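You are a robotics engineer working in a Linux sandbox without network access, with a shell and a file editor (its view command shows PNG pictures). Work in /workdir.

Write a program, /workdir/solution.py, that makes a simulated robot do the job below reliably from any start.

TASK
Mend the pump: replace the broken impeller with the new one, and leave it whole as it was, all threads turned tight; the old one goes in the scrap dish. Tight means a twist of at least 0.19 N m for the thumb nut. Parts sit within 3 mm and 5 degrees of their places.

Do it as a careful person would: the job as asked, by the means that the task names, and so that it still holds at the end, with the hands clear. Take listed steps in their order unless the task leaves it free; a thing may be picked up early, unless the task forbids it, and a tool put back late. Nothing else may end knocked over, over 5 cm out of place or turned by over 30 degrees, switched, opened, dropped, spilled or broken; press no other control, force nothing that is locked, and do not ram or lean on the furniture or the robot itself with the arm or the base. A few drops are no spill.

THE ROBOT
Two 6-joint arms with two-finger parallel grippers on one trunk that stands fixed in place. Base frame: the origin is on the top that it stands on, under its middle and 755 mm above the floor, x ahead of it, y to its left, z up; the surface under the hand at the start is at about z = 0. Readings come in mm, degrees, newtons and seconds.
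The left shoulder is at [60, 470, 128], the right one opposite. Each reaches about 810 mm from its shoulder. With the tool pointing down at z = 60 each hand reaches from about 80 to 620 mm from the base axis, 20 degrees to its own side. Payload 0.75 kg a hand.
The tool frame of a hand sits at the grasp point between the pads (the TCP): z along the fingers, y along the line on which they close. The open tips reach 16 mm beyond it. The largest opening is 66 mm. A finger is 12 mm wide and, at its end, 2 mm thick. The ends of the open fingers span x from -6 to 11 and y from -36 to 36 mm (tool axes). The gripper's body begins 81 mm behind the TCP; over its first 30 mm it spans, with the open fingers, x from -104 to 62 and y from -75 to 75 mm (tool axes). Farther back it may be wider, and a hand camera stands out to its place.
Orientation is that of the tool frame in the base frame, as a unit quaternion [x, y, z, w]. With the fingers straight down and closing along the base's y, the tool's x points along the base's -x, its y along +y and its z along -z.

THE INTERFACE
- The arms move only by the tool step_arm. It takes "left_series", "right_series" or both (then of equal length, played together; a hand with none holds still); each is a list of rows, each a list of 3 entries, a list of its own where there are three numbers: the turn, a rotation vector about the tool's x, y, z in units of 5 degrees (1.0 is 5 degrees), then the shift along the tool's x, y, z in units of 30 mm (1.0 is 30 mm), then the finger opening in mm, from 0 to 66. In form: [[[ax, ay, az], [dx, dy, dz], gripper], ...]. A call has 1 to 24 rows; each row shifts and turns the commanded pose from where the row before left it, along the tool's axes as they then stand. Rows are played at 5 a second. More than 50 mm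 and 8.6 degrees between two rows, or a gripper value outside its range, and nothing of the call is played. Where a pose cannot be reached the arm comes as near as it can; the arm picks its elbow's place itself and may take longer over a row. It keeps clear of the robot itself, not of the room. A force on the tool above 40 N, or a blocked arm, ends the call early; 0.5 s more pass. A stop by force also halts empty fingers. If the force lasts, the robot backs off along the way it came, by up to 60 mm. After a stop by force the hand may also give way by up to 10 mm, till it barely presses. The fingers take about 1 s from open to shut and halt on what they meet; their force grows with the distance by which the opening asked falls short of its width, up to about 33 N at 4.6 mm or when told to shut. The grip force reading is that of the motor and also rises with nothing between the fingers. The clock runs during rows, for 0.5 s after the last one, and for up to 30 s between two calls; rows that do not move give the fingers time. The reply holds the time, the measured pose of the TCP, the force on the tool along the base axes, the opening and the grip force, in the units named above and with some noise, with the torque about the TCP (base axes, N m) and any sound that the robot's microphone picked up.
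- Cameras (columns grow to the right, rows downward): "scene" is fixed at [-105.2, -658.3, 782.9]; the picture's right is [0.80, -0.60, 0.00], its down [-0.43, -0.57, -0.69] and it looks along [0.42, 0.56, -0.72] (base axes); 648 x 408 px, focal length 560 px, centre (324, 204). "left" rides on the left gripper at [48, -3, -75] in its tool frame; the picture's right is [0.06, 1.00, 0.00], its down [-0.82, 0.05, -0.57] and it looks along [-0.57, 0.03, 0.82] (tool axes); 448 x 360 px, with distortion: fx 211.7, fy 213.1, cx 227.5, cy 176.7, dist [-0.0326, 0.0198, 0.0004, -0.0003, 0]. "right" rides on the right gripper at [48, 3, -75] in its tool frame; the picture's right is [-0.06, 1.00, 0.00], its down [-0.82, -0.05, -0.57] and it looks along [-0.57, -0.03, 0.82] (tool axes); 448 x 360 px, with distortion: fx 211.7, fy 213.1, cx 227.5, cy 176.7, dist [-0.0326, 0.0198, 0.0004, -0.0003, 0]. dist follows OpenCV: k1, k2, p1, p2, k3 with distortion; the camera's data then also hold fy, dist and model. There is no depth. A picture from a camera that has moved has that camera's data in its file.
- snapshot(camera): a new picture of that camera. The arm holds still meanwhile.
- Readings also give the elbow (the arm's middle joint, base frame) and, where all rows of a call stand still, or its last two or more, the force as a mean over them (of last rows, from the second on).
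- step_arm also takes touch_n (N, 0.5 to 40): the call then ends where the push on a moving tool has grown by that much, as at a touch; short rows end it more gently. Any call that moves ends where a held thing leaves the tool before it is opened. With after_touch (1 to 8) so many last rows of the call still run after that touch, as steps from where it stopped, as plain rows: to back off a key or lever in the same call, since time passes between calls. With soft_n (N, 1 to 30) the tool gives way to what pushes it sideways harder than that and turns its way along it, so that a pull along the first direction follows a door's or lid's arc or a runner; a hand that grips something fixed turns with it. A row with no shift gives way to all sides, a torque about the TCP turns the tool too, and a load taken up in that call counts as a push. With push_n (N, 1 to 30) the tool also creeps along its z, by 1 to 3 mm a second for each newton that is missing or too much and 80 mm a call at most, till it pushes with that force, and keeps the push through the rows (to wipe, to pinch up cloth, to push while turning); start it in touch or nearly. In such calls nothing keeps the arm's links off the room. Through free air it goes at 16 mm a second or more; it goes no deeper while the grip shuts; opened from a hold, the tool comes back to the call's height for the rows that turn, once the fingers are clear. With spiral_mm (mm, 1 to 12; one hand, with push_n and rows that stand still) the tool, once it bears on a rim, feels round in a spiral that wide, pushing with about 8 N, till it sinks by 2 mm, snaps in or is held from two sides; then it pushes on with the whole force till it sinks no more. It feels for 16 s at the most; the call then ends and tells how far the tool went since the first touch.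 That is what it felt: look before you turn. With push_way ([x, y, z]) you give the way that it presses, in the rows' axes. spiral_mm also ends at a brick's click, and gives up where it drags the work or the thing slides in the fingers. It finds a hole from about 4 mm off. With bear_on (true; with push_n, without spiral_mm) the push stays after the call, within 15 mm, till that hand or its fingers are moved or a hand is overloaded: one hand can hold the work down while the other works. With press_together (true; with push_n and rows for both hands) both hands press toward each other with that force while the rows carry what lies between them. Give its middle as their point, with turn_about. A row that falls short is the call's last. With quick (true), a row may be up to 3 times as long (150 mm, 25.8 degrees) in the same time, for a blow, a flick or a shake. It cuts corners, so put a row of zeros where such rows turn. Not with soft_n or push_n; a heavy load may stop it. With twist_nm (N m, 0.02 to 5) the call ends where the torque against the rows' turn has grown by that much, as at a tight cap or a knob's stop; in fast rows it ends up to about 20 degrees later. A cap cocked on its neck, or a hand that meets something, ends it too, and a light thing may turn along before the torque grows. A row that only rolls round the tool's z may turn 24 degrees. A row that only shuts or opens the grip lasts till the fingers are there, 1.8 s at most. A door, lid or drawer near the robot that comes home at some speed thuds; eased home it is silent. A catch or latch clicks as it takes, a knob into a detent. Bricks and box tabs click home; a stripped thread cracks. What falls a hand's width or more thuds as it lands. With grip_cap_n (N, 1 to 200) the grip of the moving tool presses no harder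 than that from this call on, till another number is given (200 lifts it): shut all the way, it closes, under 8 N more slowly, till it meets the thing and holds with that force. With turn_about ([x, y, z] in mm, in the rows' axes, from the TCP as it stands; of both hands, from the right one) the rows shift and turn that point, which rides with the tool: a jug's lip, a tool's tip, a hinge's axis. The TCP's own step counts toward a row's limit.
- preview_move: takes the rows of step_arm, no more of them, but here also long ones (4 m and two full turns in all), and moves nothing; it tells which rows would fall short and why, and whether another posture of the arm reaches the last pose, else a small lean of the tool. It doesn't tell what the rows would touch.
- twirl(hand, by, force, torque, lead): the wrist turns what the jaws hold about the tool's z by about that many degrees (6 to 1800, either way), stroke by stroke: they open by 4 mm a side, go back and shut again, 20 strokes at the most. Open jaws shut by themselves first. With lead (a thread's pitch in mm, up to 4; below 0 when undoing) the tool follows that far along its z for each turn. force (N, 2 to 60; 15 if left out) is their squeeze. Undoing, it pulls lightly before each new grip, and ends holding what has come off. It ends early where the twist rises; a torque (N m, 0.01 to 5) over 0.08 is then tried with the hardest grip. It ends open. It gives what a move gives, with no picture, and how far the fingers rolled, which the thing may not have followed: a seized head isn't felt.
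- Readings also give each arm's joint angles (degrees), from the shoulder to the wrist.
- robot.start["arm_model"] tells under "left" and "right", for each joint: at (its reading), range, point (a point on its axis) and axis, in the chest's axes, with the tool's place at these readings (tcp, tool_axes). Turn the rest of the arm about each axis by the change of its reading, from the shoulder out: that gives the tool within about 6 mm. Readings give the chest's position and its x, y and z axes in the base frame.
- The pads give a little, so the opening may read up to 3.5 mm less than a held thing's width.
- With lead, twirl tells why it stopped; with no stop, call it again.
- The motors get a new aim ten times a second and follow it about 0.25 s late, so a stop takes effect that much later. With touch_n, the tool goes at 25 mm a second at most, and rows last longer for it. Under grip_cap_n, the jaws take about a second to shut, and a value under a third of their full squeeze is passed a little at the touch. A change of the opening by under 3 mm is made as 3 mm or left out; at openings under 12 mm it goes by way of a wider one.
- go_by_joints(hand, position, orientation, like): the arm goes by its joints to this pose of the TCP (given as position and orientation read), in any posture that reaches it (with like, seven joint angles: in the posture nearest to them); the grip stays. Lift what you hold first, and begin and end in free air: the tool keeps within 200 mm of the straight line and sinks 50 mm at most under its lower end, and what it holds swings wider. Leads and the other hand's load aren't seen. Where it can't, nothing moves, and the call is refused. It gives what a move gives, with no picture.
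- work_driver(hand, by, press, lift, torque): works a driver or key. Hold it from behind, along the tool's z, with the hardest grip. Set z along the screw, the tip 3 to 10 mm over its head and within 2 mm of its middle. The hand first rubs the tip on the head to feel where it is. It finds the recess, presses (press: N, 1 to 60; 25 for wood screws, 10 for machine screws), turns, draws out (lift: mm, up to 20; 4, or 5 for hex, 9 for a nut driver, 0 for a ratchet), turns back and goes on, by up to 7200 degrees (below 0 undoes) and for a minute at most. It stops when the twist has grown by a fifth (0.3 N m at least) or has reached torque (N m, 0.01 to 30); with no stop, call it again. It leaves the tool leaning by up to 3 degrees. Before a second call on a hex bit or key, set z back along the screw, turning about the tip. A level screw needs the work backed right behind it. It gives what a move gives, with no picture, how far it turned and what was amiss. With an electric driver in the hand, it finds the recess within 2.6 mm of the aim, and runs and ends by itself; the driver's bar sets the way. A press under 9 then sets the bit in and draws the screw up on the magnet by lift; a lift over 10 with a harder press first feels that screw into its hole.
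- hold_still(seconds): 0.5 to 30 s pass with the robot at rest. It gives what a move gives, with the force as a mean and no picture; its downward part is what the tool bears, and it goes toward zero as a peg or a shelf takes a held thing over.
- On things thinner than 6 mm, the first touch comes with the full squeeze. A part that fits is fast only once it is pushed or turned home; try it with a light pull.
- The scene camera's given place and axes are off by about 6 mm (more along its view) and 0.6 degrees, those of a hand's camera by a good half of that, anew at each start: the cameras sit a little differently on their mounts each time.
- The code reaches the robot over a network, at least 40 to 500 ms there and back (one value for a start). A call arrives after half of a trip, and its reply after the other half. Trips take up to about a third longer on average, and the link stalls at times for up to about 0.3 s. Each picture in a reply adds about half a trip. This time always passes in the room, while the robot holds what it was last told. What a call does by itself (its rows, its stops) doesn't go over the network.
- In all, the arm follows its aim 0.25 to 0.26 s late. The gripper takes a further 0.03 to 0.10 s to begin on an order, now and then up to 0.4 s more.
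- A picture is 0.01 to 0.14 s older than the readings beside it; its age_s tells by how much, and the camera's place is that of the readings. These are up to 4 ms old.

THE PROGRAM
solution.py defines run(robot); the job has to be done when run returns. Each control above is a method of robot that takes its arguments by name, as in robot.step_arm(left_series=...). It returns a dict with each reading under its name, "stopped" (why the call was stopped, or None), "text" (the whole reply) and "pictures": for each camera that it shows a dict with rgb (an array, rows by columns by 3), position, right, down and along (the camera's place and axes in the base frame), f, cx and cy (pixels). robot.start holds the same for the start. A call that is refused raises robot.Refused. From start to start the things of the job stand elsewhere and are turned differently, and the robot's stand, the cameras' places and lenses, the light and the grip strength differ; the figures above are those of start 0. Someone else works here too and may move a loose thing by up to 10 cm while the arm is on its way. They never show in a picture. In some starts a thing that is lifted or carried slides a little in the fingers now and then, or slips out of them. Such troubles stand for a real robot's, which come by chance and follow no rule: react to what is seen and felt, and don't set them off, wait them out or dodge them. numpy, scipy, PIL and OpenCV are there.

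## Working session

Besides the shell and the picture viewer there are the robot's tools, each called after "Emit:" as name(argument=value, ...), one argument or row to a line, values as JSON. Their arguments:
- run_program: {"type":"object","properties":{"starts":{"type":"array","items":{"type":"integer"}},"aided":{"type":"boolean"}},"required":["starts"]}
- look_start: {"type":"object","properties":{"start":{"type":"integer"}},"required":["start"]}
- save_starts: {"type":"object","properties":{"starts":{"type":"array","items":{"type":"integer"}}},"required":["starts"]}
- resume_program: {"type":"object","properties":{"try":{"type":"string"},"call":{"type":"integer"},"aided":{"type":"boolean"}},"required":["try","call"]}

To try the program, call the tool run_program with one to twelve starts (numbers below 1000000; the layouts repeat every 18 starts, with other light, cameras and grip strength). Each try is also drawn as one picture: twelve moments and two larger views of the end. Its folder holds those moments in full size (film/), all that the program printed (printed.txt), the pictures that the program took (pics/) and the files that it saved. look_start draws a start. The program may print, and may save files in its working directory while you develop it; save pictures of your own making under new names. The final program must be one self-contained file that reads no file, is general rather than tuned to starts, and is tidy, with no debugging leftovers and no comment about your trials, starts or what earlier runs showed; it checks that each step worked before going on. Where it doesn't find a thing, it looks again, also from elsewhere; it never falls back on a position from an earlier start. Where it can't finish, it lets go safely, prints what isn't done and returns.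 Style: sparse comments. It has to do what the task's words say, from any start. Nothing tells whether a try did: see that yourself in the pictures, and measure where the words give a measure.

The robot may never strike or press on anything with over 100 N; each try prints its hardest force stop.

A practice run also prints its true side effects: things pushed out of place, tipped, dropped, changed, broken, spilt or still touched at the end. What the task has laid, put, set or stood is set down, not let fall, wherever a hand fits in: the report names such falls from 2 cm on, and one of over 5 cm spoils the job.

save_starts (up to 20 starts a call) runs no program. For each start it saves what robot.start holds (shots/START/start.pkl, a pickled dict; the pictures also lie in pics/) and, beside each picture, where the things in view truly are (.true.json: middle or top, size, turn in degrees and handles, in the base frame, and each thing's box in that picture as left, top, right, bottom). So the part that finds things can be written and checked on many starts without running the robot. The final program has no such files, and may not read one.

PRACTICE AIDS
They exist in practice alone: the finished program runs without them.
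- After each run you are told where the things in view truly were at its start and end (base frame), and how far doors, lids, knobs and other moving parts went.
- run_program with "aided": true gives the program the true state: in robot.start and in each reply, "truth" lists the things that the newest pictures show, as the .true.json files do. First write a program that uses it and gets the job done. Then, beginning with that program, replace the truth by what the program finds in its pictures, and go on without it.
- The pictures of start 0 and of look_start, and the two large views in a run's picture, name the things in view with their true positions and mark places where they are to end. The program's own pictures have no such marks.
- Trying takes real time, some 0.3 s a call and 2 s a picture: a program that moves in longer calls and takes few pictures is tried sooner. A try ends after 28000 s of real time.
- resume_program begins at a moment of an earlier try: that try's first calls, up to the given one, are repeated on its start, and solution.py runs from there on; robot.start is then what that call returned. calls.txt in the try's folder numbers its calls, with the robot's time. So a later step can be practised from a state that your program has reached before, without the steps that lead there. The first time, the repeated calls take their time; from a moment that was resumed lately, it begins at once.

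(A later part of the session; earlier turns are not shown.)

```bash
cd /workdir/dev; cat src/e_hand.py rec.py main1.py mk.sh lib.py ed.py mont.py; ls /workdir /workdir/tries 2>/dev/null | head -60
```

```text
CELL = 5.0
CELLS = grid((300, -150), 600, CELL)


def cells_from(pose):
    return np.linalg.norm(CELLS[..., :2] - pose[:2, 3], axis=-1)


class Slip(Trouble):
    pass


class Hand(Arm):
    """An arm with its camera and its load; it calibrates itself on what it sees."""

    def __init__(self, robot, side):
        super().__init__(robot, side)
        self.stated_mount = inv(self.nominal(self.q)) @ View(robot.start["pictures"][side]).stated
        self.mount = self.stated_mount
        self.sightings = []
        self.load, self.held = None, None
        self.floor = None

    def send(self, rows, aim, **options):
        stopped = super().send(rows, aim, **options)
        if self.load and self.width < 0.5 * self.load.width:
            raise Slip(f"the {self.load.name} slipped out")
        return stopped

    def load_solids(self):
        return placed(self.load.solids, self.pose @ self.held) if self.load else []

    def grip_pose(self, part, pose, heading):
        ahead, height = part.grip
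        return hand_pose(pose[:3, 3] + polar(ahead, heading) + UP * height, heading)

    def take(self, part, pose):
        """Shuts on a part that stands at this pose; the pads centre it and set it square."""
        if not part.period:
            pose = frame(pose[:3, 3], rz(self.heading))
        held = inv(self.pose) @ pose
        self.grip(0)
        note(self, "take", part.name, held[:3, 3])  #D
        if not part.width - 5 < self.width < part.width + 6:
            self.grip(part.opening)
            return False
        upright = np.degrees(np.arctan2(held[1, 2], -held[2, 2]))
        self.load, self.held = part, frame(held[:3, 3] * [1, 0, 1], rot((-upright, 0, 0)) @ held[:3, :3])
        return True

    def release(self, opening):
        self.load = None
        self.grip(opening)

    def check_load(self, view, around):
        """Measures where the load sits between the fingers."""
        part, tool = self.load, self.actual(view.q)
        yaw = 3.0 if part.period else 0.01
        fit = Fit([view], part.solids, tool @ self.held, (1, 0.5, 0.1, 0.1, 0.3, yaw), around, reaches=(4, 3, 2, 2))
        free = Fit([view], part.solids, tool @ self.held, (4, 1, 4, 1, 5, yaw), around)
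        note(self, "in hand", part.name, *[x for f in (fit, free) for x in (round(f.count), f.score, gap(inv(tool) @ f.pose, self.held).round(1))])  #D
        if free.count > 1.2 * fit.count:
            fit = free
        if fit.score > 0.4:
            self.held = inv(tool) @ fit.pose

    def look(self):
        view = View(self.robot.snapshot(camera=self.side)["pictures"][self.side])
        q = self.solve(view.stated @ inv(self.stated_mount), self.q, self.nominal)
        view.q, view.width = self.q if q is None else q, self.width
        return self.locate(view)

    def locate(self, view):
        view.pose = self.actual(view.q) @ self.mount
        view.hide_fingers(self.mount, view.width)
        return view

    def fit_mount(self, views):
        """Finds where the camera sits from the fingers' outline."""
        shifts = np.mgrid[-12:13:1.5, -12:13:1.5, -15:16:1.5].reshape(3, -1).T
        score = -np.sum(shifts ** 2, 1) / 50 * len(views)
        for view in views:
            dark = np.clip((125 - view.rgb.max(2)) / 30, 0, 1) * np.clip((35 - view.rgb[..., 0] + view.rgb[..., 2]) / 15, 0, 1)
            points, normals = finger_outline(view, self.stated_mount)
            pixels = view.pixels(apply(inv(self.stated_mount), points) - shifts[:, None])
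            for side in (-1, 1):
                score -= side * view.sample(pixels + 2.5 * side * normals, ndimage.gaussian_filter(dark, 1.5)).sum((1, 2))
        x = np.r_[shifts[score.argmax()], 0, 0, 0]
        for reach in (5, 3, 2):
            marks = []
            for view in views:
                mount = self.stated_mount @ nudge(x)
                points, normals = finger_outline(view, mount)
                colours = np.ones(len(points), int)
                found, weight = view.find_edges(view.pixels(apply(inv(mount), points)), normals, BLACK * colours, WHITE * colours, reach)
                marks.append((view, points, normals, found, np.sqrt(weight) * view.inside(found)))

            def misses(x):
                back = inv(self.stated_mount @ nudge(x))
                return np.concatenate([((view.pixels(apply(back, points)) - found) * normals).sum(1) * weight
                                       for view, points, normals, found, weight in marks] + [x / [6, 6, 6, 0.3, 0.3, 0.3]])

            x = least_squares(misses, x, loss="cauchy", f_scale=reach / 4).x
        self.mount = self.finger_mount = self.stated_mount @ nudge(x)
        return np.mean(np.abs(misses(x)) < 1)

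    def map_floor(self, views):
        """Marks how far each cell lies inside (or, under 0, outside) the bare table and the tray."""
        self.floor = {}
        for colour in (TABLE, TRAY):
            bare = np.nan_to_num([self.locate(view).plan(colour, CELLS) for view in views]).max(0) > 0.5
            bare = ndimage.binary_opening(ndimage.binary_closing(bare), iterations=3)
            self.floor[colour] = CELL * (ndimage.distance_transform_edt(bare) - ndimage.distance_transform_edt(~bare))

    def on_floor(self, pose):
        if self.floor is None:
            return True
        cell = np.unravel_index(cells_from(pose).argmin(), CELLS.shape[:2])
        return max(inside[cell] for inside in self.floor.values()) > -20

    def sight(self, view, fit, centre):
        """Keeps a sighting of the fixed landmark."""
        about = np.eye(6)
        about[:3, 3:] = np.radians(np.cross(np.eye(3), -np.asarray(centre, float)))
        covariance = about @ np.linalg.inv(fit.information + 1e-3 * np.eye(6)) @ about.T
        covariance += np.diag([0.15, 0.15, 0.15, 0.05, 0.05, 0.05]) ** 2
        whiten = np.linalg.cholesky(np.linalg.inv(covariance)).T
        self.sightings.append((view.q, inv(view.pose) @ fit.pose @ frame(centre), frame(centre), whiten))

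    def calibrate(self, landmark, level):
        """Fits the arm's errors, the camera's mount and the landmark's place to the sightings."""
        def unpack(x):
            return x[:11], self.finger_mount @ nudge(x[11:17]), frame((x[17], x[18], level), rz(x[19]))

        def misses(x):
            errors, mount, place = unpack(x)
            out = [errors / [2, 1.5, 1.5, 4, 4, 4, 8, 8, 8, 0.5, 0.5], x[11:17] / [1, 1, 1, 0.3, 0.3, 0.3]]
            out.append(gap(inv(self.finger_mount) @ mount, np.eye(4))[2:3] / 0.5)
            for q, seen, centre, whiten in self.sightings:
                out.append(whiten @ gap(inv(place @ centre) @ self.actual(q, errors) @ mount @ seen, np.eye(4)))
            return np.concatenate(out)

        x = np.r_[self.errors, gap(inv(self.finger_mount) @ self.mount, np.eye(4)), landmark[:2, 3], bearing(landmark[:2, 0])]
        result = least_squares(misses, x, loss="soft_l1", f_scale=2.0, max_nfev=15)
        self.errors, self.mount, landmark = unpack(result.x)
        self.residual = result.fun  #D
        return landmark
import re, pickle, traceback, time, builtins
np.set_printoptions(precision=2, suppress=True, linewidth=300, legacy='1.25')
class Rec:
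    def __init__(s, robot):
        s._r=robot; s.start=robot.start; s.Refused=robot.Refused; s.log=[('start',{},dict(robot.start))]; s.base=0
    def __getattr__(s,name):
        f=getattr(s._r,name)
        def g(**kw):
            r=f(**kw); s.log.append((name,kw,dict(r))); return r
        return g
    def dump(s):
        pickle.dump(s.log,open('rec.pkl','wb'))
    def n(s): return s.base+len(s.log)-1
def log(*a):
    open('log.txt','a').write(re.sub(r' +',' ',' '.join(str(x) for x in a)).replace('[ ','[').replace(' ]',']').replace('-0. ','0 ').replace('0. ','0 ')+'\n')
def note(h,*a):
    log(h.robot.n(),round(h.reply['time']),h.side[0],*[round(x,2) if isinstance(x,float) else x for x in a],f'|Fz {h.force[2]:.0f} Tz {h.torque[2]} w {h.width}')
def words(h):
    return ' | '.join(l for l in h.reply['text'].split('\n') if l and not l.startswith(('left_','right_','chest','time')))[:300]
def things(h,names=('nut','motor','housing','cap','impeller')):
    if 'truth' not in h.robot.start: return ''
    r=h.robot.snapshot(camera=h.side)
    return '; '.join([' '.join(str(x) for x in (t['name'].split()[-1][:3],*[round(c) for c in t['centre']],round(t['yaw']),t['tilt'])) for t in r['truth'] if 'centre' in t and any(n in t['name'] for n in names)])
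class Keeper(pickle.Pickler):
    def persistent_id(s,o):
        if isinstance(o,Rec): return 'robot'
        if isinstance(o,Part): return [k for k,p in enumerate([OLD,NEW,CAP,HOUSING,*NUTS]) if p is o][0]
        if isinstance(o,type) and o.__name__ in ('Job','Hand','View'): return o.__name__
class Loader(pickle.Unpickler):
    def persistent_load(s,k):
        return s.robot if k=='robot' else [OLD,NEW,CAP,HOUSING,*NUTS][k] if isinstance(k,int) else globals()[k]
def keep(job,k):
    robot=job.right.robot
    Keeper(open(f'{k}.ck','wb')).dump((robot.n(),job)); log('=== CHECKPOINT',k,'call',robot.n(),'time',max(job.right.reply['time'],job.left.reply['time']),job.steps()[k][0] if k<len(job.steps()) else 'end')
def back(robot,path):
    l=Loader(open('/workdir/runs/'+path+'.ck','rb')); l.robot=robot; n,job=l.load(); robot.base=n
    return job
def run(robot):
    robot=Rec(robot)
    try:
        job=back(robot,FROM) if FROM else Job(robot); first=int(FROM.split('/')[1]) if FROM else 0
        for k,(name,step) in enumerate(job.steps()):
            if first<=k<UPTO: keep(job,k); step()
        keep(job,min(UPTO,k+1))
    except Exception:
        log(traceback.format_exc()); print('failed')
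    finally:
        robot.dump()
#!/bin/bash
# mk.sh [upto] [run/checkpoint]
cd /workdir/dev; (cat src/[a-y]_*.py rec.py; echo "UPTO=${1:-99}; FROM='$2'"; cat ${MAIN:-main1.py}) > ../solution.py; python3 -m py_compile ../solution.py
import glob,pickle,sys,os
for f in sorted(glob.glob('/workdir/dev/src/[a-y]_*.py')): exec(compile(open(f).read(),f,'exec'))
from PIL import Image
np.set_printoptions(precision=2, suppress=True, linewidth=200)
class Fake:
    def __init__(s,start): s.start=start
def rec(run): return pickle.load(open(glob.glob(f'/workdir/runs/{run}*/rec.pkl')[0],'rb'))
def viewat(h,L,i):
    j=i
    while h.side+'_position' not in L[j][2]: j-=1
    h.read(L[j][2]); h.robot.snapshot=lambda camera: L[i][2]
    return h.look()
def up(v,scale=3,gamma=1.0): return cv2.resize((255*(v.rgb/255)**gamma).astype(np.uint8),None,fx=scale,fy=scale,interpolation=cv2.INTER_CUBIC)
def dots(im,u,scale=3,col=(0,255,0)):
    for x,y in (np.asarray(u).reshape(-1,2)+0.5)*scale-0.5:
        if abs(x)<1e4 and abs(y)<1e4: cv2.circle(im,(int(round(x)),int(round(y))),1,col,-1)
    return im
def showfit(f,v,scale=3,im=None):
    im=up(v,scale) if im is None else im; k=0
    for view,P,n,found,w in f.marks:
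        g=f.good[k:k+len(P)]>.3; k+=len(P)
        if view is v:
            u=v.project(apply(f.pose,P)); dots(im,u[g],scale); dots(im,u[~g],scale,(255,0,255))
    return im
def showmodel(v,solids,scale=3,im=None,col=(0,255,0)):
    im=up(v,scale) if im is None else im
    S=placed(solids,inv(v.pose))
    for s in S:
        s2=Solid(s.size,s.low,s.high,s.colour,'tbs',s.at); P,_=s2.outline(3/212)
        P=P[cast(S,P/P[:,2:])[0]>P[:,2]-.5]; dots(im,v.pixels(P),scale,col)
    return im
def crop(im,u,r,scale=3):
    x,y=(np.array(u)*scale).astype(int); r=int(r*scale); p=np.pad(im,((r,r),(r,r),(0,0)))
    x=np.clip(x,0,im.shape[1]);y=np.clip(y,0,im.shape[0])
    return p[y:y+2*r,x:x+2*r].copy()
def label(im,t): return cv2.putText(np.ascontiguousarray(im),str(t),(3,14),0,0.45,(0,255,255),1)
def save(ims,f='a',cols=2):
    if not isinstance(ims,list): ims=[ims]
    h=max(i.shape[0] for i in ims);w=max(i.shape[1] for i in ims);cols=min(cols,len(ims))
    W=np.zeros((h*((len(ims)+cols-1)//cols),w*cols,3),np.uint8)
    for k,i in enumerate(ims): W[(k//cols)*h:(k//cols)*h+i.shape[0],(k%cols)*w:(k%cols)*w+i.shape[1]]=i
    Image.fromarray(W).save(f'/workdir/pics/{f}.png')
def ck(path):
    n,ds,more=pickle.load(open('/workdir/runs/'+path+'.ck','rb')); hs=[]
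    for d in ds:
        h=Hand.__new__(Hand); h.__dict__.update(d); h.robot=Fake(None); hs.append(h)
    return hs,more
def snaps(L): return [i for i,x in enumerate(L) if x[0]=='snapshot']
def circle(vs,Ps,r,z,cin,cout,c=(0,0),reach=3,sel=None,fixz=False):
    """fit radius and height of a circle edge; sel(view,normal3d,eye)->mask"""
    for it in range(4):
        F=[]
        for v,P in zip(vs,Ps):
            a=np.linspace(0,2*np.pi,90,endpoint=False); n3=np.c_[np.cos(a),np.sin(a),0*a]; X=n3*r+[*c,z]
            u=v.project(apply(P,X)); nn=unit(v.project(apply(P,X+.1*n3))-u); t=unit(np.roll(u,1,0)-np.roll(u,-1,0)); n=t[:,::-1]*[1,-1]; n*=np.sign((n*nn).sum(1))[:,None]
            eye=apply(inv(P),v.pose[:3,3]); facing=((eye-X)*n3).sum(1)>0
            f,w=v.find_edges(u,n,np.full(90,cin),np.full(90,cout),reach if it<2 else 2)
            w=w*v.shows(u)*({None:1,'near':facing,'far':~facing}[sel]); F.append((v,P,n3,n,f,w))
        res=lambda x: np.concatenate([((v.project(apply(P,n3*x[0]+[*c,x[1]]))-f)*n).sum(1)*w for v,P,n3,n,f,w in F]+[[(x[1]-z)*(100 if fixz else 0)]])
        s=least_squares(res,[r,z],loss='cauchy',f_scale=.4); r,z=s.x
    return np.round([r,z,np.abs(s.fun[s.fun!=0]).mean(),sum(f[5].sum() for f in F)],2)
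exec(compile(open('/workdir/dev/rec.py').read().replace('def rec','def rec_'),'rec.py','exec'))
def note(*a): pass
def job(path): return back(Fake(None),path)
def sub(f,*pairs):
    s=open('/workdir/dev/src/'+f).read()
    for a,b in zip(pairs[::2],pairs[1::2]):
        assert s.count(a)==1,(s.count(a),a)
        s=s.replace(a,b)
    open('/workdir/dev/src/'+f,'w').write(s)
def method(f,name,new):
    s=open('/workdir/dev/src/'+f).read(); a=s.index('    def '+name+'(')
    ends=[e for e in (s.find('\n\n    def ',a),s.find('\n\n    # ',a),s.find('\n\n    @',a),s.find('\n\n\n',a)) if e>0]
    b=min(ends)+1 if ends else len(s)
    if not new: b+=1
    open('/workdir/dev/src/'+f,'w').write(s[:a]+new+s[b:])
import sys
from PIL import Image, ImageDraw
def mont(files,out,cols=3,scale=1.0,crop=None):
    ims=[]
    for f in files:
        im=Image.open(f).convert('RGB')
        if crop: im=im.crop(crop)
        im=im.resize((int(im.width*scale),int(im.height*scale)),Image.BICUBIC)
        ImageDraw.Draw(im).text((3,3),f.split('/')[-1][:-4],fill=(0,255,0))
        ims.append(im)
    w=max(i.width for i in ims);h=max(i.height for i in ims)
    W=Image.new('RGB',(w*min(cols,len(ims)),h*((len(ims)+cols-1)//cols)))
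    for k,im in enumerate(ims): W.paste(im,((k%cols)*w,(k//cols)*h))
    W.save(out)
if __name__=='__main__':
    import argparse
    p=argparse.ArgumentParser();p.add_argument('files',nargs='+');p.add_argument('-o',default='/workdir/pics/m.png');p.add_argument('-c',type=int,default=3);p.add_argument('-s',type=float,default=1);p.add_argument('--crop')
    a=p.parse_args()
    mont(a.files,a.o,a.c,a.s,tuple(map(int,a.crop.split(','))) if a.crop else None)
/workdir:
__pycache__
dev
pics
runs
shots
solution.py
start0
```

```bash
cd /workdir/runs; ls; ls 016_start0; grep -n "CHECKPOINT" 016_start0/log.txt; awk '/CHECKPOINT 9 /,0' 016_start0/log.txt | cut -c1-330
```

```text
002_start1
003_start7
004_start0
004_start7
005_start7
006_start7
007_start7
008_start7
009_start0
009_start2
009_start3
009_start7
010_start7
011_start7
012_start7
013_start7
014_start0
014_start2
014_start3
014_start7
015_start0
015_start1
015_start2
015_start7
016_start0
016_start1
016_start2
016_start7
0.ck
1.ck
10.ck
11.ck
12.ck
13.ck
14.ck
2.ck
3.ck
4.ck
5.ck
6.ck
7.ck
8.ck
9.ck
calls.txt
film
film.png
log.txt
pics
printed.txt
rec.pkl
solution.py
1:=== CHECKPOINT 0 call 0 time 0.0 find the pump
14:=== CHECKPOINT 1 call 31 time 43.3 find the new impeller
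25:=== CHECKPOINT 2 call 59 time 95.4 take a thumb nut off
33:=== CHECKPOINT 3 call 115 time 199.9 take a thumb nut off
41:=== CHECKPOINT 4 call 171 time 308.1 take a thumb nut off
48:=== CHECKPOINT 5 call 225 time 410.9 take the housing off
54:=== CHECKPOINT 6 call 245 time 441.8 take the shaft cap off
65:=== CHECKPOINT 7 call 283 time 506.9 put the broken impeller in the scrap dish
72:=== CHECKPOINT 8 call 302 time 536.1 bring the new impeller within reach
79:=== CHECKPOINT 9 call 325 time 571.9 fit the new impeller
91:=== CHECKPOINT 10 call 364 time 619.2 fit the shaft cap
108:=== CHECKPOINT 11 call 403 time 669.6 fit the housing
119:=== CHECKPOINT 12 call 434 time 711.2 turn a thumb nut tight
160:=== CHECKPOINT 13 call 540 time 875.5 turn a thumb nut tight
183:=== CHECKPOINT 14 call 612 time 994.1 turn a thumb nut tight
=== CHECKPOINT 9 call 325 time 571.9 fit the new impeller
327 576 r found new impeller 93 0.98 [4.67 -0.39 -4.22 0.08 0 -0.36] |Fz -3 Tz -0.02 w 65.8
341 591 r settled 7 [-0.2 -0.29 -1.96 -0.17 -0.09 0.13] |Fz 14 Tz 0.22 w 55.7
342 593 r take new impeller [2.9 0.06 24.95] |Fz 20 Tz 0.2 w 40.5
345 597 r pump 216 0.9 [0.5 -0.27 -0.1 0.14 -0.08 0.15] |Fz 1 Tz 0.0 w 40.5
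345 597 r in hand new impeller 85 0.96 [-0.3 -0.2 0 0 -0.1 -1.3] 77 0.96 [-0.5 -0.2 0.3 0.2 -0.4 -0.9] |Fz 1 Tz 0.0 w 40.5
354 608 r settled 7 [0.37 0.24 1.13 0.07 0.3 0.46] |Fz 0 Tz -0.01 w 40.5
355 610 r dipped [0 0.] [-1.05 -0.43 -7.87 -0.06 -1.] |Fz 2 Tz 0.0 w 40.5
358 614 r sunk 4.0 [-0.99 0.32 1.08 0.21 -0.07 -0.32] |Fz 22 Tz 0.08 w 40.5
363 619 r pump 393 0.9 [-0.07 0.06 0.13 -0.02 -0.14 -0.1] |Fz -8 Tz 0.03 w 66.0
363 619 r over seat new impeller (53, 0.83, array([-0.01, 0.01, 1.39, 0 , 0 , -0.])) |Fz -8 Tz 0.03 w 66.0
364 619 r truth mot 230 -113 52 -80 0; imp 230 -112 66 9 0; hou 384 -482 34 -113 0; cap 40 -215 7 94 0; nut 107 -243 8 -52 0; nut 348 -250 8 -94 0; nut 36 -82 11 -8 50; imp 250 -358 14 -107 0 |Fz -8 Tz 0.03 w 66.0
=== CHECKPOINT 10 call 364 time 619.2 fit the shaft cap
366 624 r found shaft cap 39 0.95 [-0.23 -1.12 0.07 0.01 0 0.] |Fz 5 Tz 0.01 w 66.0
376 634 r settled 7 [1.66 -0.24 -1.13 0.06 1.73 0.71] |Fz -0 Tz -0.04 w 29.9
385 644 r settled 7 [1.28 -0.15 -1.03 0.17 1.52 0.35] |Fz 23 Tz -0.02 w 29.7
386 645 r take shaft cap [2.65 -0.75 20.07] |Fz 18 Tz -0.05 w 15.0
389 652 r pump 282 0.93 [-0.08 -0.02 -0.21 0.03 0 0.04] |Fz -6 Tz 0.02 w 15.0
389 652 r in hand shaft cap 17 0.59 [-2.1 -0.2 0 0 0.1 -0.] 28 0.97 [-1. -0.1 -2.5 -0.1 1. -0.] |Fz -6 Tz 0.02 w 15.0
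393 658 r dipped [0 0.] [-0.19 -0.07 -3.55 -0.23 -0.23] |Fz 6 Tz -0.02 w 15.0
394 660 r STOP None |Fz 11 Tz 0.03 w 15.0
394 660 r pushed 10 [0.28 0 -0.78 -0.09 -0.33] right joints allow a turn about the tool's z of: [120.0, -230.0] | heard: snap |Fz 11 Tz 0.03 w 15.0
395 662 r STOP None |Fz 21 Tz 0.03 w 15.0
395 662 r pushed 20 [0.62 -0.01 -1.31 0.16 -0.53] right joints allow a turn about the tool's z of: [120.0, -230.0] |Fz 21 Tz 0.03 w 15.0
396 664 r STOP None |Fz 34 Tz 0.04 w 14.7
396 664 r pushed 28 [1.03 0.32 -3.46 0.53 -0.71] right joints allow a turn about the tool's z of: [120.0, -230.0] |Fz 34 Tz 0.04 w 14.7
402 670 r pump 410 0.93 [-0.09 0.13 0.08 -0.02 0.09 -0.01] |Fz -6 Tz 0.05 w 65.8
402 670 r over seat shaft cap (30, 0.97, array([0 , 0 , 0.45, 0 , 0 , 0.])) |Fz -6 Tz 0.05 w 65.8
403 670 r truth mot 230 -112 52 -80 0; imp 230 -113 66 9 0; hou 384 -482 34 -113 0; cap 230 -112 83 11 0; nut 107 -243 8 -52 0; nut 348 -250 8 -94 0; nut 36 -82 11 -8 50; imp 250 -358 14 -107 0 |Fz -6 Tz 0.05 w 65.8
=== CHECKPOINT 11 call 403 time 669.6 fit the housing
405 674 r found housing 245 0.98 [-0.8 0.38 0.72 0.11 0.22 0.06] |Fz -4 Tz 0.01 w 65.8
412 683 r take housing [2.33 0.99 67.34] |Fz -1 Tz 0.02 w 29.0
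415 690 r pump 157 0.87 [0.17 -0.15 0.51 0.05 0.11 -0.08] |Fz -8 Tz 0.01 w 29.0
415 690 r in hand housing 205 0.69 [-0.1 -0.1 0.2 -0.1 -0.3 0.1] 212 0.72 [-0.1 -0.1 0.6 -0.1 -0.3 0.1] |Fz -8 Tz 0.01 w 29.0
424 700 r settled 7 [0.08 -0.38 0.43 -0.02 0.08 -0.01] |Fz -3 Tz -0.03 w 29.0
425 702 r dipped [0 0.] [-0.26 0.33 -10.49 -1.05 0.56] |Fz 4 Tz -0.03 w 29.0
428 707 r sunk 4.0 [0.01 -0.14 0.09 0.33 -0.16 0.05] |Fz 22 Tz 0.16 w 29.0
433 711 r pump 456 0.95 [0.21 -0.07 0.07 0.08 0.16 0.12] |Fz 2 Tz 0.02 w 66.0
433 711 r over seat housing (250, 0.98, array([0 , -0.01, 0.49, 0.06, 0.02, 0.02])) |Fz 2 Tz 0.02 w 66.0
434 711 r truth mot 230 -112 52 -80 0; imp 230 -113 66 9 0; hou 229 -113 90 -79 0; cap 230 -112 83 11 0; nut 107 -243 8 -52 0; nut 348 -250 8 -94 0; nut 36 -82 11 -8 50; imp 250 -358 14 -107 0 |Fz 2 Tz 0.02 w 66.0
=== CHECKPOINT 12 call 434 time 711.2 turn a thumb nut tight
436 716 r found thumb nut 30 0.57 [-0.69 0.16 0.91 0.01 -0.01 -0.] |Fz 7 Tz -0.05 w 66.0
446 727 r settled 6 [-0.05 0.57 -0.79 0.13 0.21 0.08] |Fz -5 Tz 0.01 w 36.1
447 728 r take thumb nut [-0.58 0.26 22.78] |Fz 1 Tz 0.02 w 23.8
451 735 r pump 272 0.91 [-0.07 -0.33 -0.69 -0.13 -0.01 -0.05] |Fz -6 Tz -0.03 w 23.8
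451 735 r in hand thumb nut 37 0.72 [-3.2 -0.3 0 0 0.1 -0.] 38 0.74 [-0.7 -0.2 -2.9 -0.2 2.2 -0.] |Fz -6 Tz -0.03 w 23.8
456 743 r dipped [0 0.] [-0.21 -0.09 -5.73 -1.29 -0.23] |Fz 3 Tz -0.04 w 23.8
458 746 r stroke 0 168.87 right joints allow a turn about the tool's z of: [0.0, -340.0] nut 288 -101 111 117 1; nut 348 -250 8 -94 0; nut 36 -82 11 -8 50 |Fz 6 Tz 0.07 w 23.8
466 758 r stroke 1 168.95 right joints allow a turn about the tool's z of: [0.0, -340.0] nut 486 -75 11 103 50; nut 348 -250 8 -94 0; nut 36 -82 11 -8 50 |Fz -1 Tz 0.03 w 18.7
470 768 r stroke 2 169.5 right joints allow a turn about the tool's z of: [0.0, -340.0] |Fz 2 Tz 0.02 w 18.7
477 780 r stroke 3 169.06 right joints allow a turn about the tool's z of: [0.0, -340.0] |Fz -2 Tz 0.01 w 18.7
484 792 r stroke 4 169.09 right joints allow a turn about the tool's z of: [0.0, -340.0] |Fz -7 Tz -0.02 w 18.7
490 801 r take thumb nut [0.6 -0.28 20.44] |Fz 0 Tz 0.0 w 5.1
492 806 r stroke 5 169.21 right joints allow a turn about the tool's z of: [0.0, -340.0] |Fz -3 Tz -0.02 w 36.1
496 812 r take thumb nut [0.3 -0.69 22.21] |Fz 2 Tz 0.01 w 5.1
498 817 r stroke 6 169.1 right joints allow a turn about the tool's z of: [0.0, -340.0] |Fz 1 Tz -0.01 w 36.1
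503 825 r take thumb nut [0.03 -0.23 23.01] |Fz -0 Tz 0.0 w 0.0
505 830 r stroke 7 168.83 right joints allow a turn about the tool's z of: [0.0, -340.0] |Fz 4 Tz -0.04 w 36.1
508 836 r take thumb nut [1.08 0.21 23.3] |Fz -2 Tz -0.03 w 0.0
510 841 r stroke 8 168.63 right joints allow a turn about the tool's z of: [0.0, -340.0] |Fz 1 Tz 0.04 w 36.1
513 848 r take thumb nut [0.21 -0.15 23.09] |Fz -1 Tz -0.07 w 0.0
515 853 r stroke 9 168.84 right joints allow a turn about the tool's z of: [0.0, -340.0] |Fz 2 Tz 0.04 w 36.1
518 857 r take thumb nut [-0.42 0.54 22.61] |Fz 1 Tz -0.05 w 5.3
520 859 r twist 2.09 0.41 right joints allow a turn about the tool's z of: [170.0, -170.0] |Fz 2 Tz 0.0 w 36.3
521 860 r twist 4.52 0.48 right joints allow a turn about the tool's z of: [170.0, -180.0] |Fz 2 Tz -0.02 w 36.3
522 861 r twist 6.68 0.82 right joints allow a turn about the tool's z of: [160.0, -180.0] |Fz 1 Tz 0.04 w 36.3
523 862 r twist 9.22 0.78 right joints allow a turn about the tool's z of: [160.0, -180.0] |Fz 2 Tz 0.01 w 36.3
524 862 r twist 11.73 0.77 right joints allow a turn about the tool's z of: [160.0, -180.0] |Fz -1 Tz 0.03 w 36.3
525 863 r twist 13.91 1.09 right joints allow a turn about the tool's z of: [160.0, -190.0] |Fz -0 Tz 0.05 w 36.3
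526 864 r twist 16.71 0.79 right joints allow a turn about the tool's z of: [150.0, -190.0] |Fz -1 Tz -0.02 w 36.3
527 865 r twist 19.49 0.51 right joints allow a turn about the tool's z of: [150.0, -190.0] |Fz -1 Tz -0.03 w 36.3
528 866 r twist 21.79 0.71 right joints allow a turn about the tool's z of: [150.0, -190.0] |Fz -1 Tz -0.01 w 36.3
529 866 r twist 24.24 0.76 right joints allow a turn about the tool's z of: [150.0, -200.0] |Fz 1 Tz 0.04 w 36.3
530 867 r twist 26.66 0.84 right joints allow a turn about the tool's z of: [140.0, -200.0] |Fz 1 Tz 0.01 w 36.3
531 868 r twist 29.2 0.8 right joints allow a turn about the tool's z of: [140.0, -200.0] |Fz 3 Tz -0.01 w 36.3
532 869 r twist 31.87 0.63 right joints allow a turn about the tool's z of: [140.0, -200.0] |Fz 2 Tz 0.02 w 36.3
533 870 r twist 34.14 0.86 right joints allow a turn about the tool's z of: [140.0, -210.0] |Fz 1 Tz 0.02 w 36.3
534 870 r twist 36.98 0.52 right joints allow a turn about the tool's z of: [130.0, -210.0] |Fz -2 Tz 0.02 w 36.3
539 876 r pump 414 0.86 [0.28 0.32 0.5 0.17 0 -0.03] |Fz 3 Tz 0.01 w 66.0
539 876 r over seat thumb nut None |Fz 3 Tz 0.01 w 66.0
540 876 r truth mot 230 -113 52 -80 0; imp 230 -113 66 9 0; hou 229 -113 90 -80 0; cap 230 -113 83 11 0; nut 486 -75 11 103 50; nut 348 -250 8 -94 0; nut 36 -82 11 -8 50; imp 250 -358 14 -107 0 |Fz 3 Tz 0.01 w 66.0
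=== CHECKPOINT 13 call 540 time 875.5 turn a thumb nut tight
542 878 r found thumb nut 54 1.0 [-0.4 -0.34 0.66 0.01 -0.01 -0.] |Fz 6 Tz -0.04 w 66.0
550 888 r take thumb nut [-0.06 0.14 20.64] |Fz -0 Tz -0.05 w 23.8
555 901 r pump 242 0.77 [-0.14 -0.57 0.12 -0.3 -0.02 0.01] |Fz -4 Tz -0.03 w 23.8
555 901 r in hand thumb nut 34 0.71 [0.5 -0.2 0 0 0 -0.] 34 0.71 [-0.8 -0.2 1.8 0 0.2 0.] |Fz -4 Tz -0.03 w 23.8
565 912 r settled 7 [-0.2 0.27 -0.64 -0.06 -0.17 -0.15] |Fz 0 Tz -0.02 w 23.8
566 914 r dipped [0 0.] [-1.28 0.85 -0.29 -0.55 0.28] |Fz 16 Tz 0.02 w 23.8
568 919 r stroke 0 168.46 right joints allow a turn about the tool's z of: [0.0, -340.0] nut 486 -75 11 103 50; nut 201 -70 109 132 0; nut 36 -82 11 -8 50 |Fz 8 Tz 0.04 w 23.8
576 932 r stroke 1 168.58 right joints allow a turn about the tool's z of: [0.0, -340.0] nut 486 -75 11 103 50; nut 200 -70 108 150 0; nut 36 -82 11 -8 50 |Fz 1 Tz 0.05 w 22.4
580 942 r stroke 2 168.39 right joints allow a turn about the tool's z of: [0.0, -340.0] |Fz -1 Tz 0.07 w 23.8
587 955 r stroke 3 168.32 right joints allow a turn about the tool's z of: [0.0, -340.0] |Fz 0 Tz 0.04 w 22.2
591 965 r stroke 4 168.75 right joints allow a turn about the tool's z of: [0.0, -340.0] |Fz -2 Tz 0.0 w 23.8
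597 974 r take thumb nut [1.16 -0.13 20.13] |Fz -0 Tz 0.02 w 22.0
598 978 r stroke 5 168.26 right joints allow a turn about the tool's z of: [0.0, -340.0] |Fz -4 Tz 0.0 w 22.0
601 984 r take thumb nut [-0.97 0.52 22.03] |Fz 1 Tz 0.0 w 23.8
602 986 r STOP stopped in row 9 (right hand): the torque grew by the amount asked; the commanded pose is now the measured one |Fz 0 Tz -0.33 w 22.4
602 986 r stroke 6 1.41 right joints allow a turn about the tool's z of: [170.0, -170.0] | stopped in row 9 (right hand): the torque grew by the amount asked; the commanded pose is now the measured one |Fz 0 Tz -0.33 w 22.4
603 987 r twist 0.99 2.92 right joints allow a turn about the tool's z of: [170.0, -170.0] |Fz 0 Tz 0.16 w 22.2
604 988 r twist 3.18 3.23 right joints allow a turn about the tool's z of: [170.0, -180.0] |Fz -1 Tz 0.25 w 22.0
605 989 r twist 5.2 3.7 right joints allow a turn about the tool's z of: [160.0, -180.0] |Fz 0 Tz 0.35 w 22.0
611 994 r pump 412 0.84 [-0.22 1.31 -0.21 0.43 -0.04 0.33] |Fz 4 Tz -0.02 w 66.0
611 994 r over seat thumb nut (30, 0.92, array([-0.01, 0 , 0.18, 0 , -0.01, 0.])) |Fz 4 Tz -0.02 w 66.0
612 994 r truth mot 230 -111 52 -80 0; imp 230 -111 66 9 0; hou 228 -112 90 -79 0; cap 230 -111 83 11 0; nut 486 -75 11 103 50; nut 200 -69 104 88 0; nut 36 -82 11 -8 50; imp 250 -358 14 -107 0 |Fz 4 Tz -0.02 w 66.0
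=== CHECKPOINT 14 call 612 time 994.1 turn a thumb nut tight
618 1003 r found thumb nut 20 0.58 [5.89 10.08 -0.06 0 0 0.] |Fz -5 Tz -0.02 w 66.0
622 1010 r found thumb nut 17 0.6 [1.06 -2.34 0 0 0 0.] |Fz -7 Tz -0.01 w 66.0
626 1019 r found thumb nut 19 0.64 [0.11 -0.45 -0.02 0 0 0.] |Fz -8 Tz 0.03 w 66.0
Traceback (most recent call last):
 File "solution.py", line 1380, in run
 if first<=k<UPTO: keep(job,k); step()
 ~~~~^^
 File "solution.py", line 1317, in fit_nut
 self.fetch(hand, nut)
 ~~~~~~~~~~^^^^^^^^^^^
 File "solution.py", line 1076, in fetch
 pose = self.locate(hand, part)
 File "solution.py", line 1072, in locate
 raise Trouble(f"the {part.name} can't be found")
<run_path>.Trouble: the thumb nut can't be found
```

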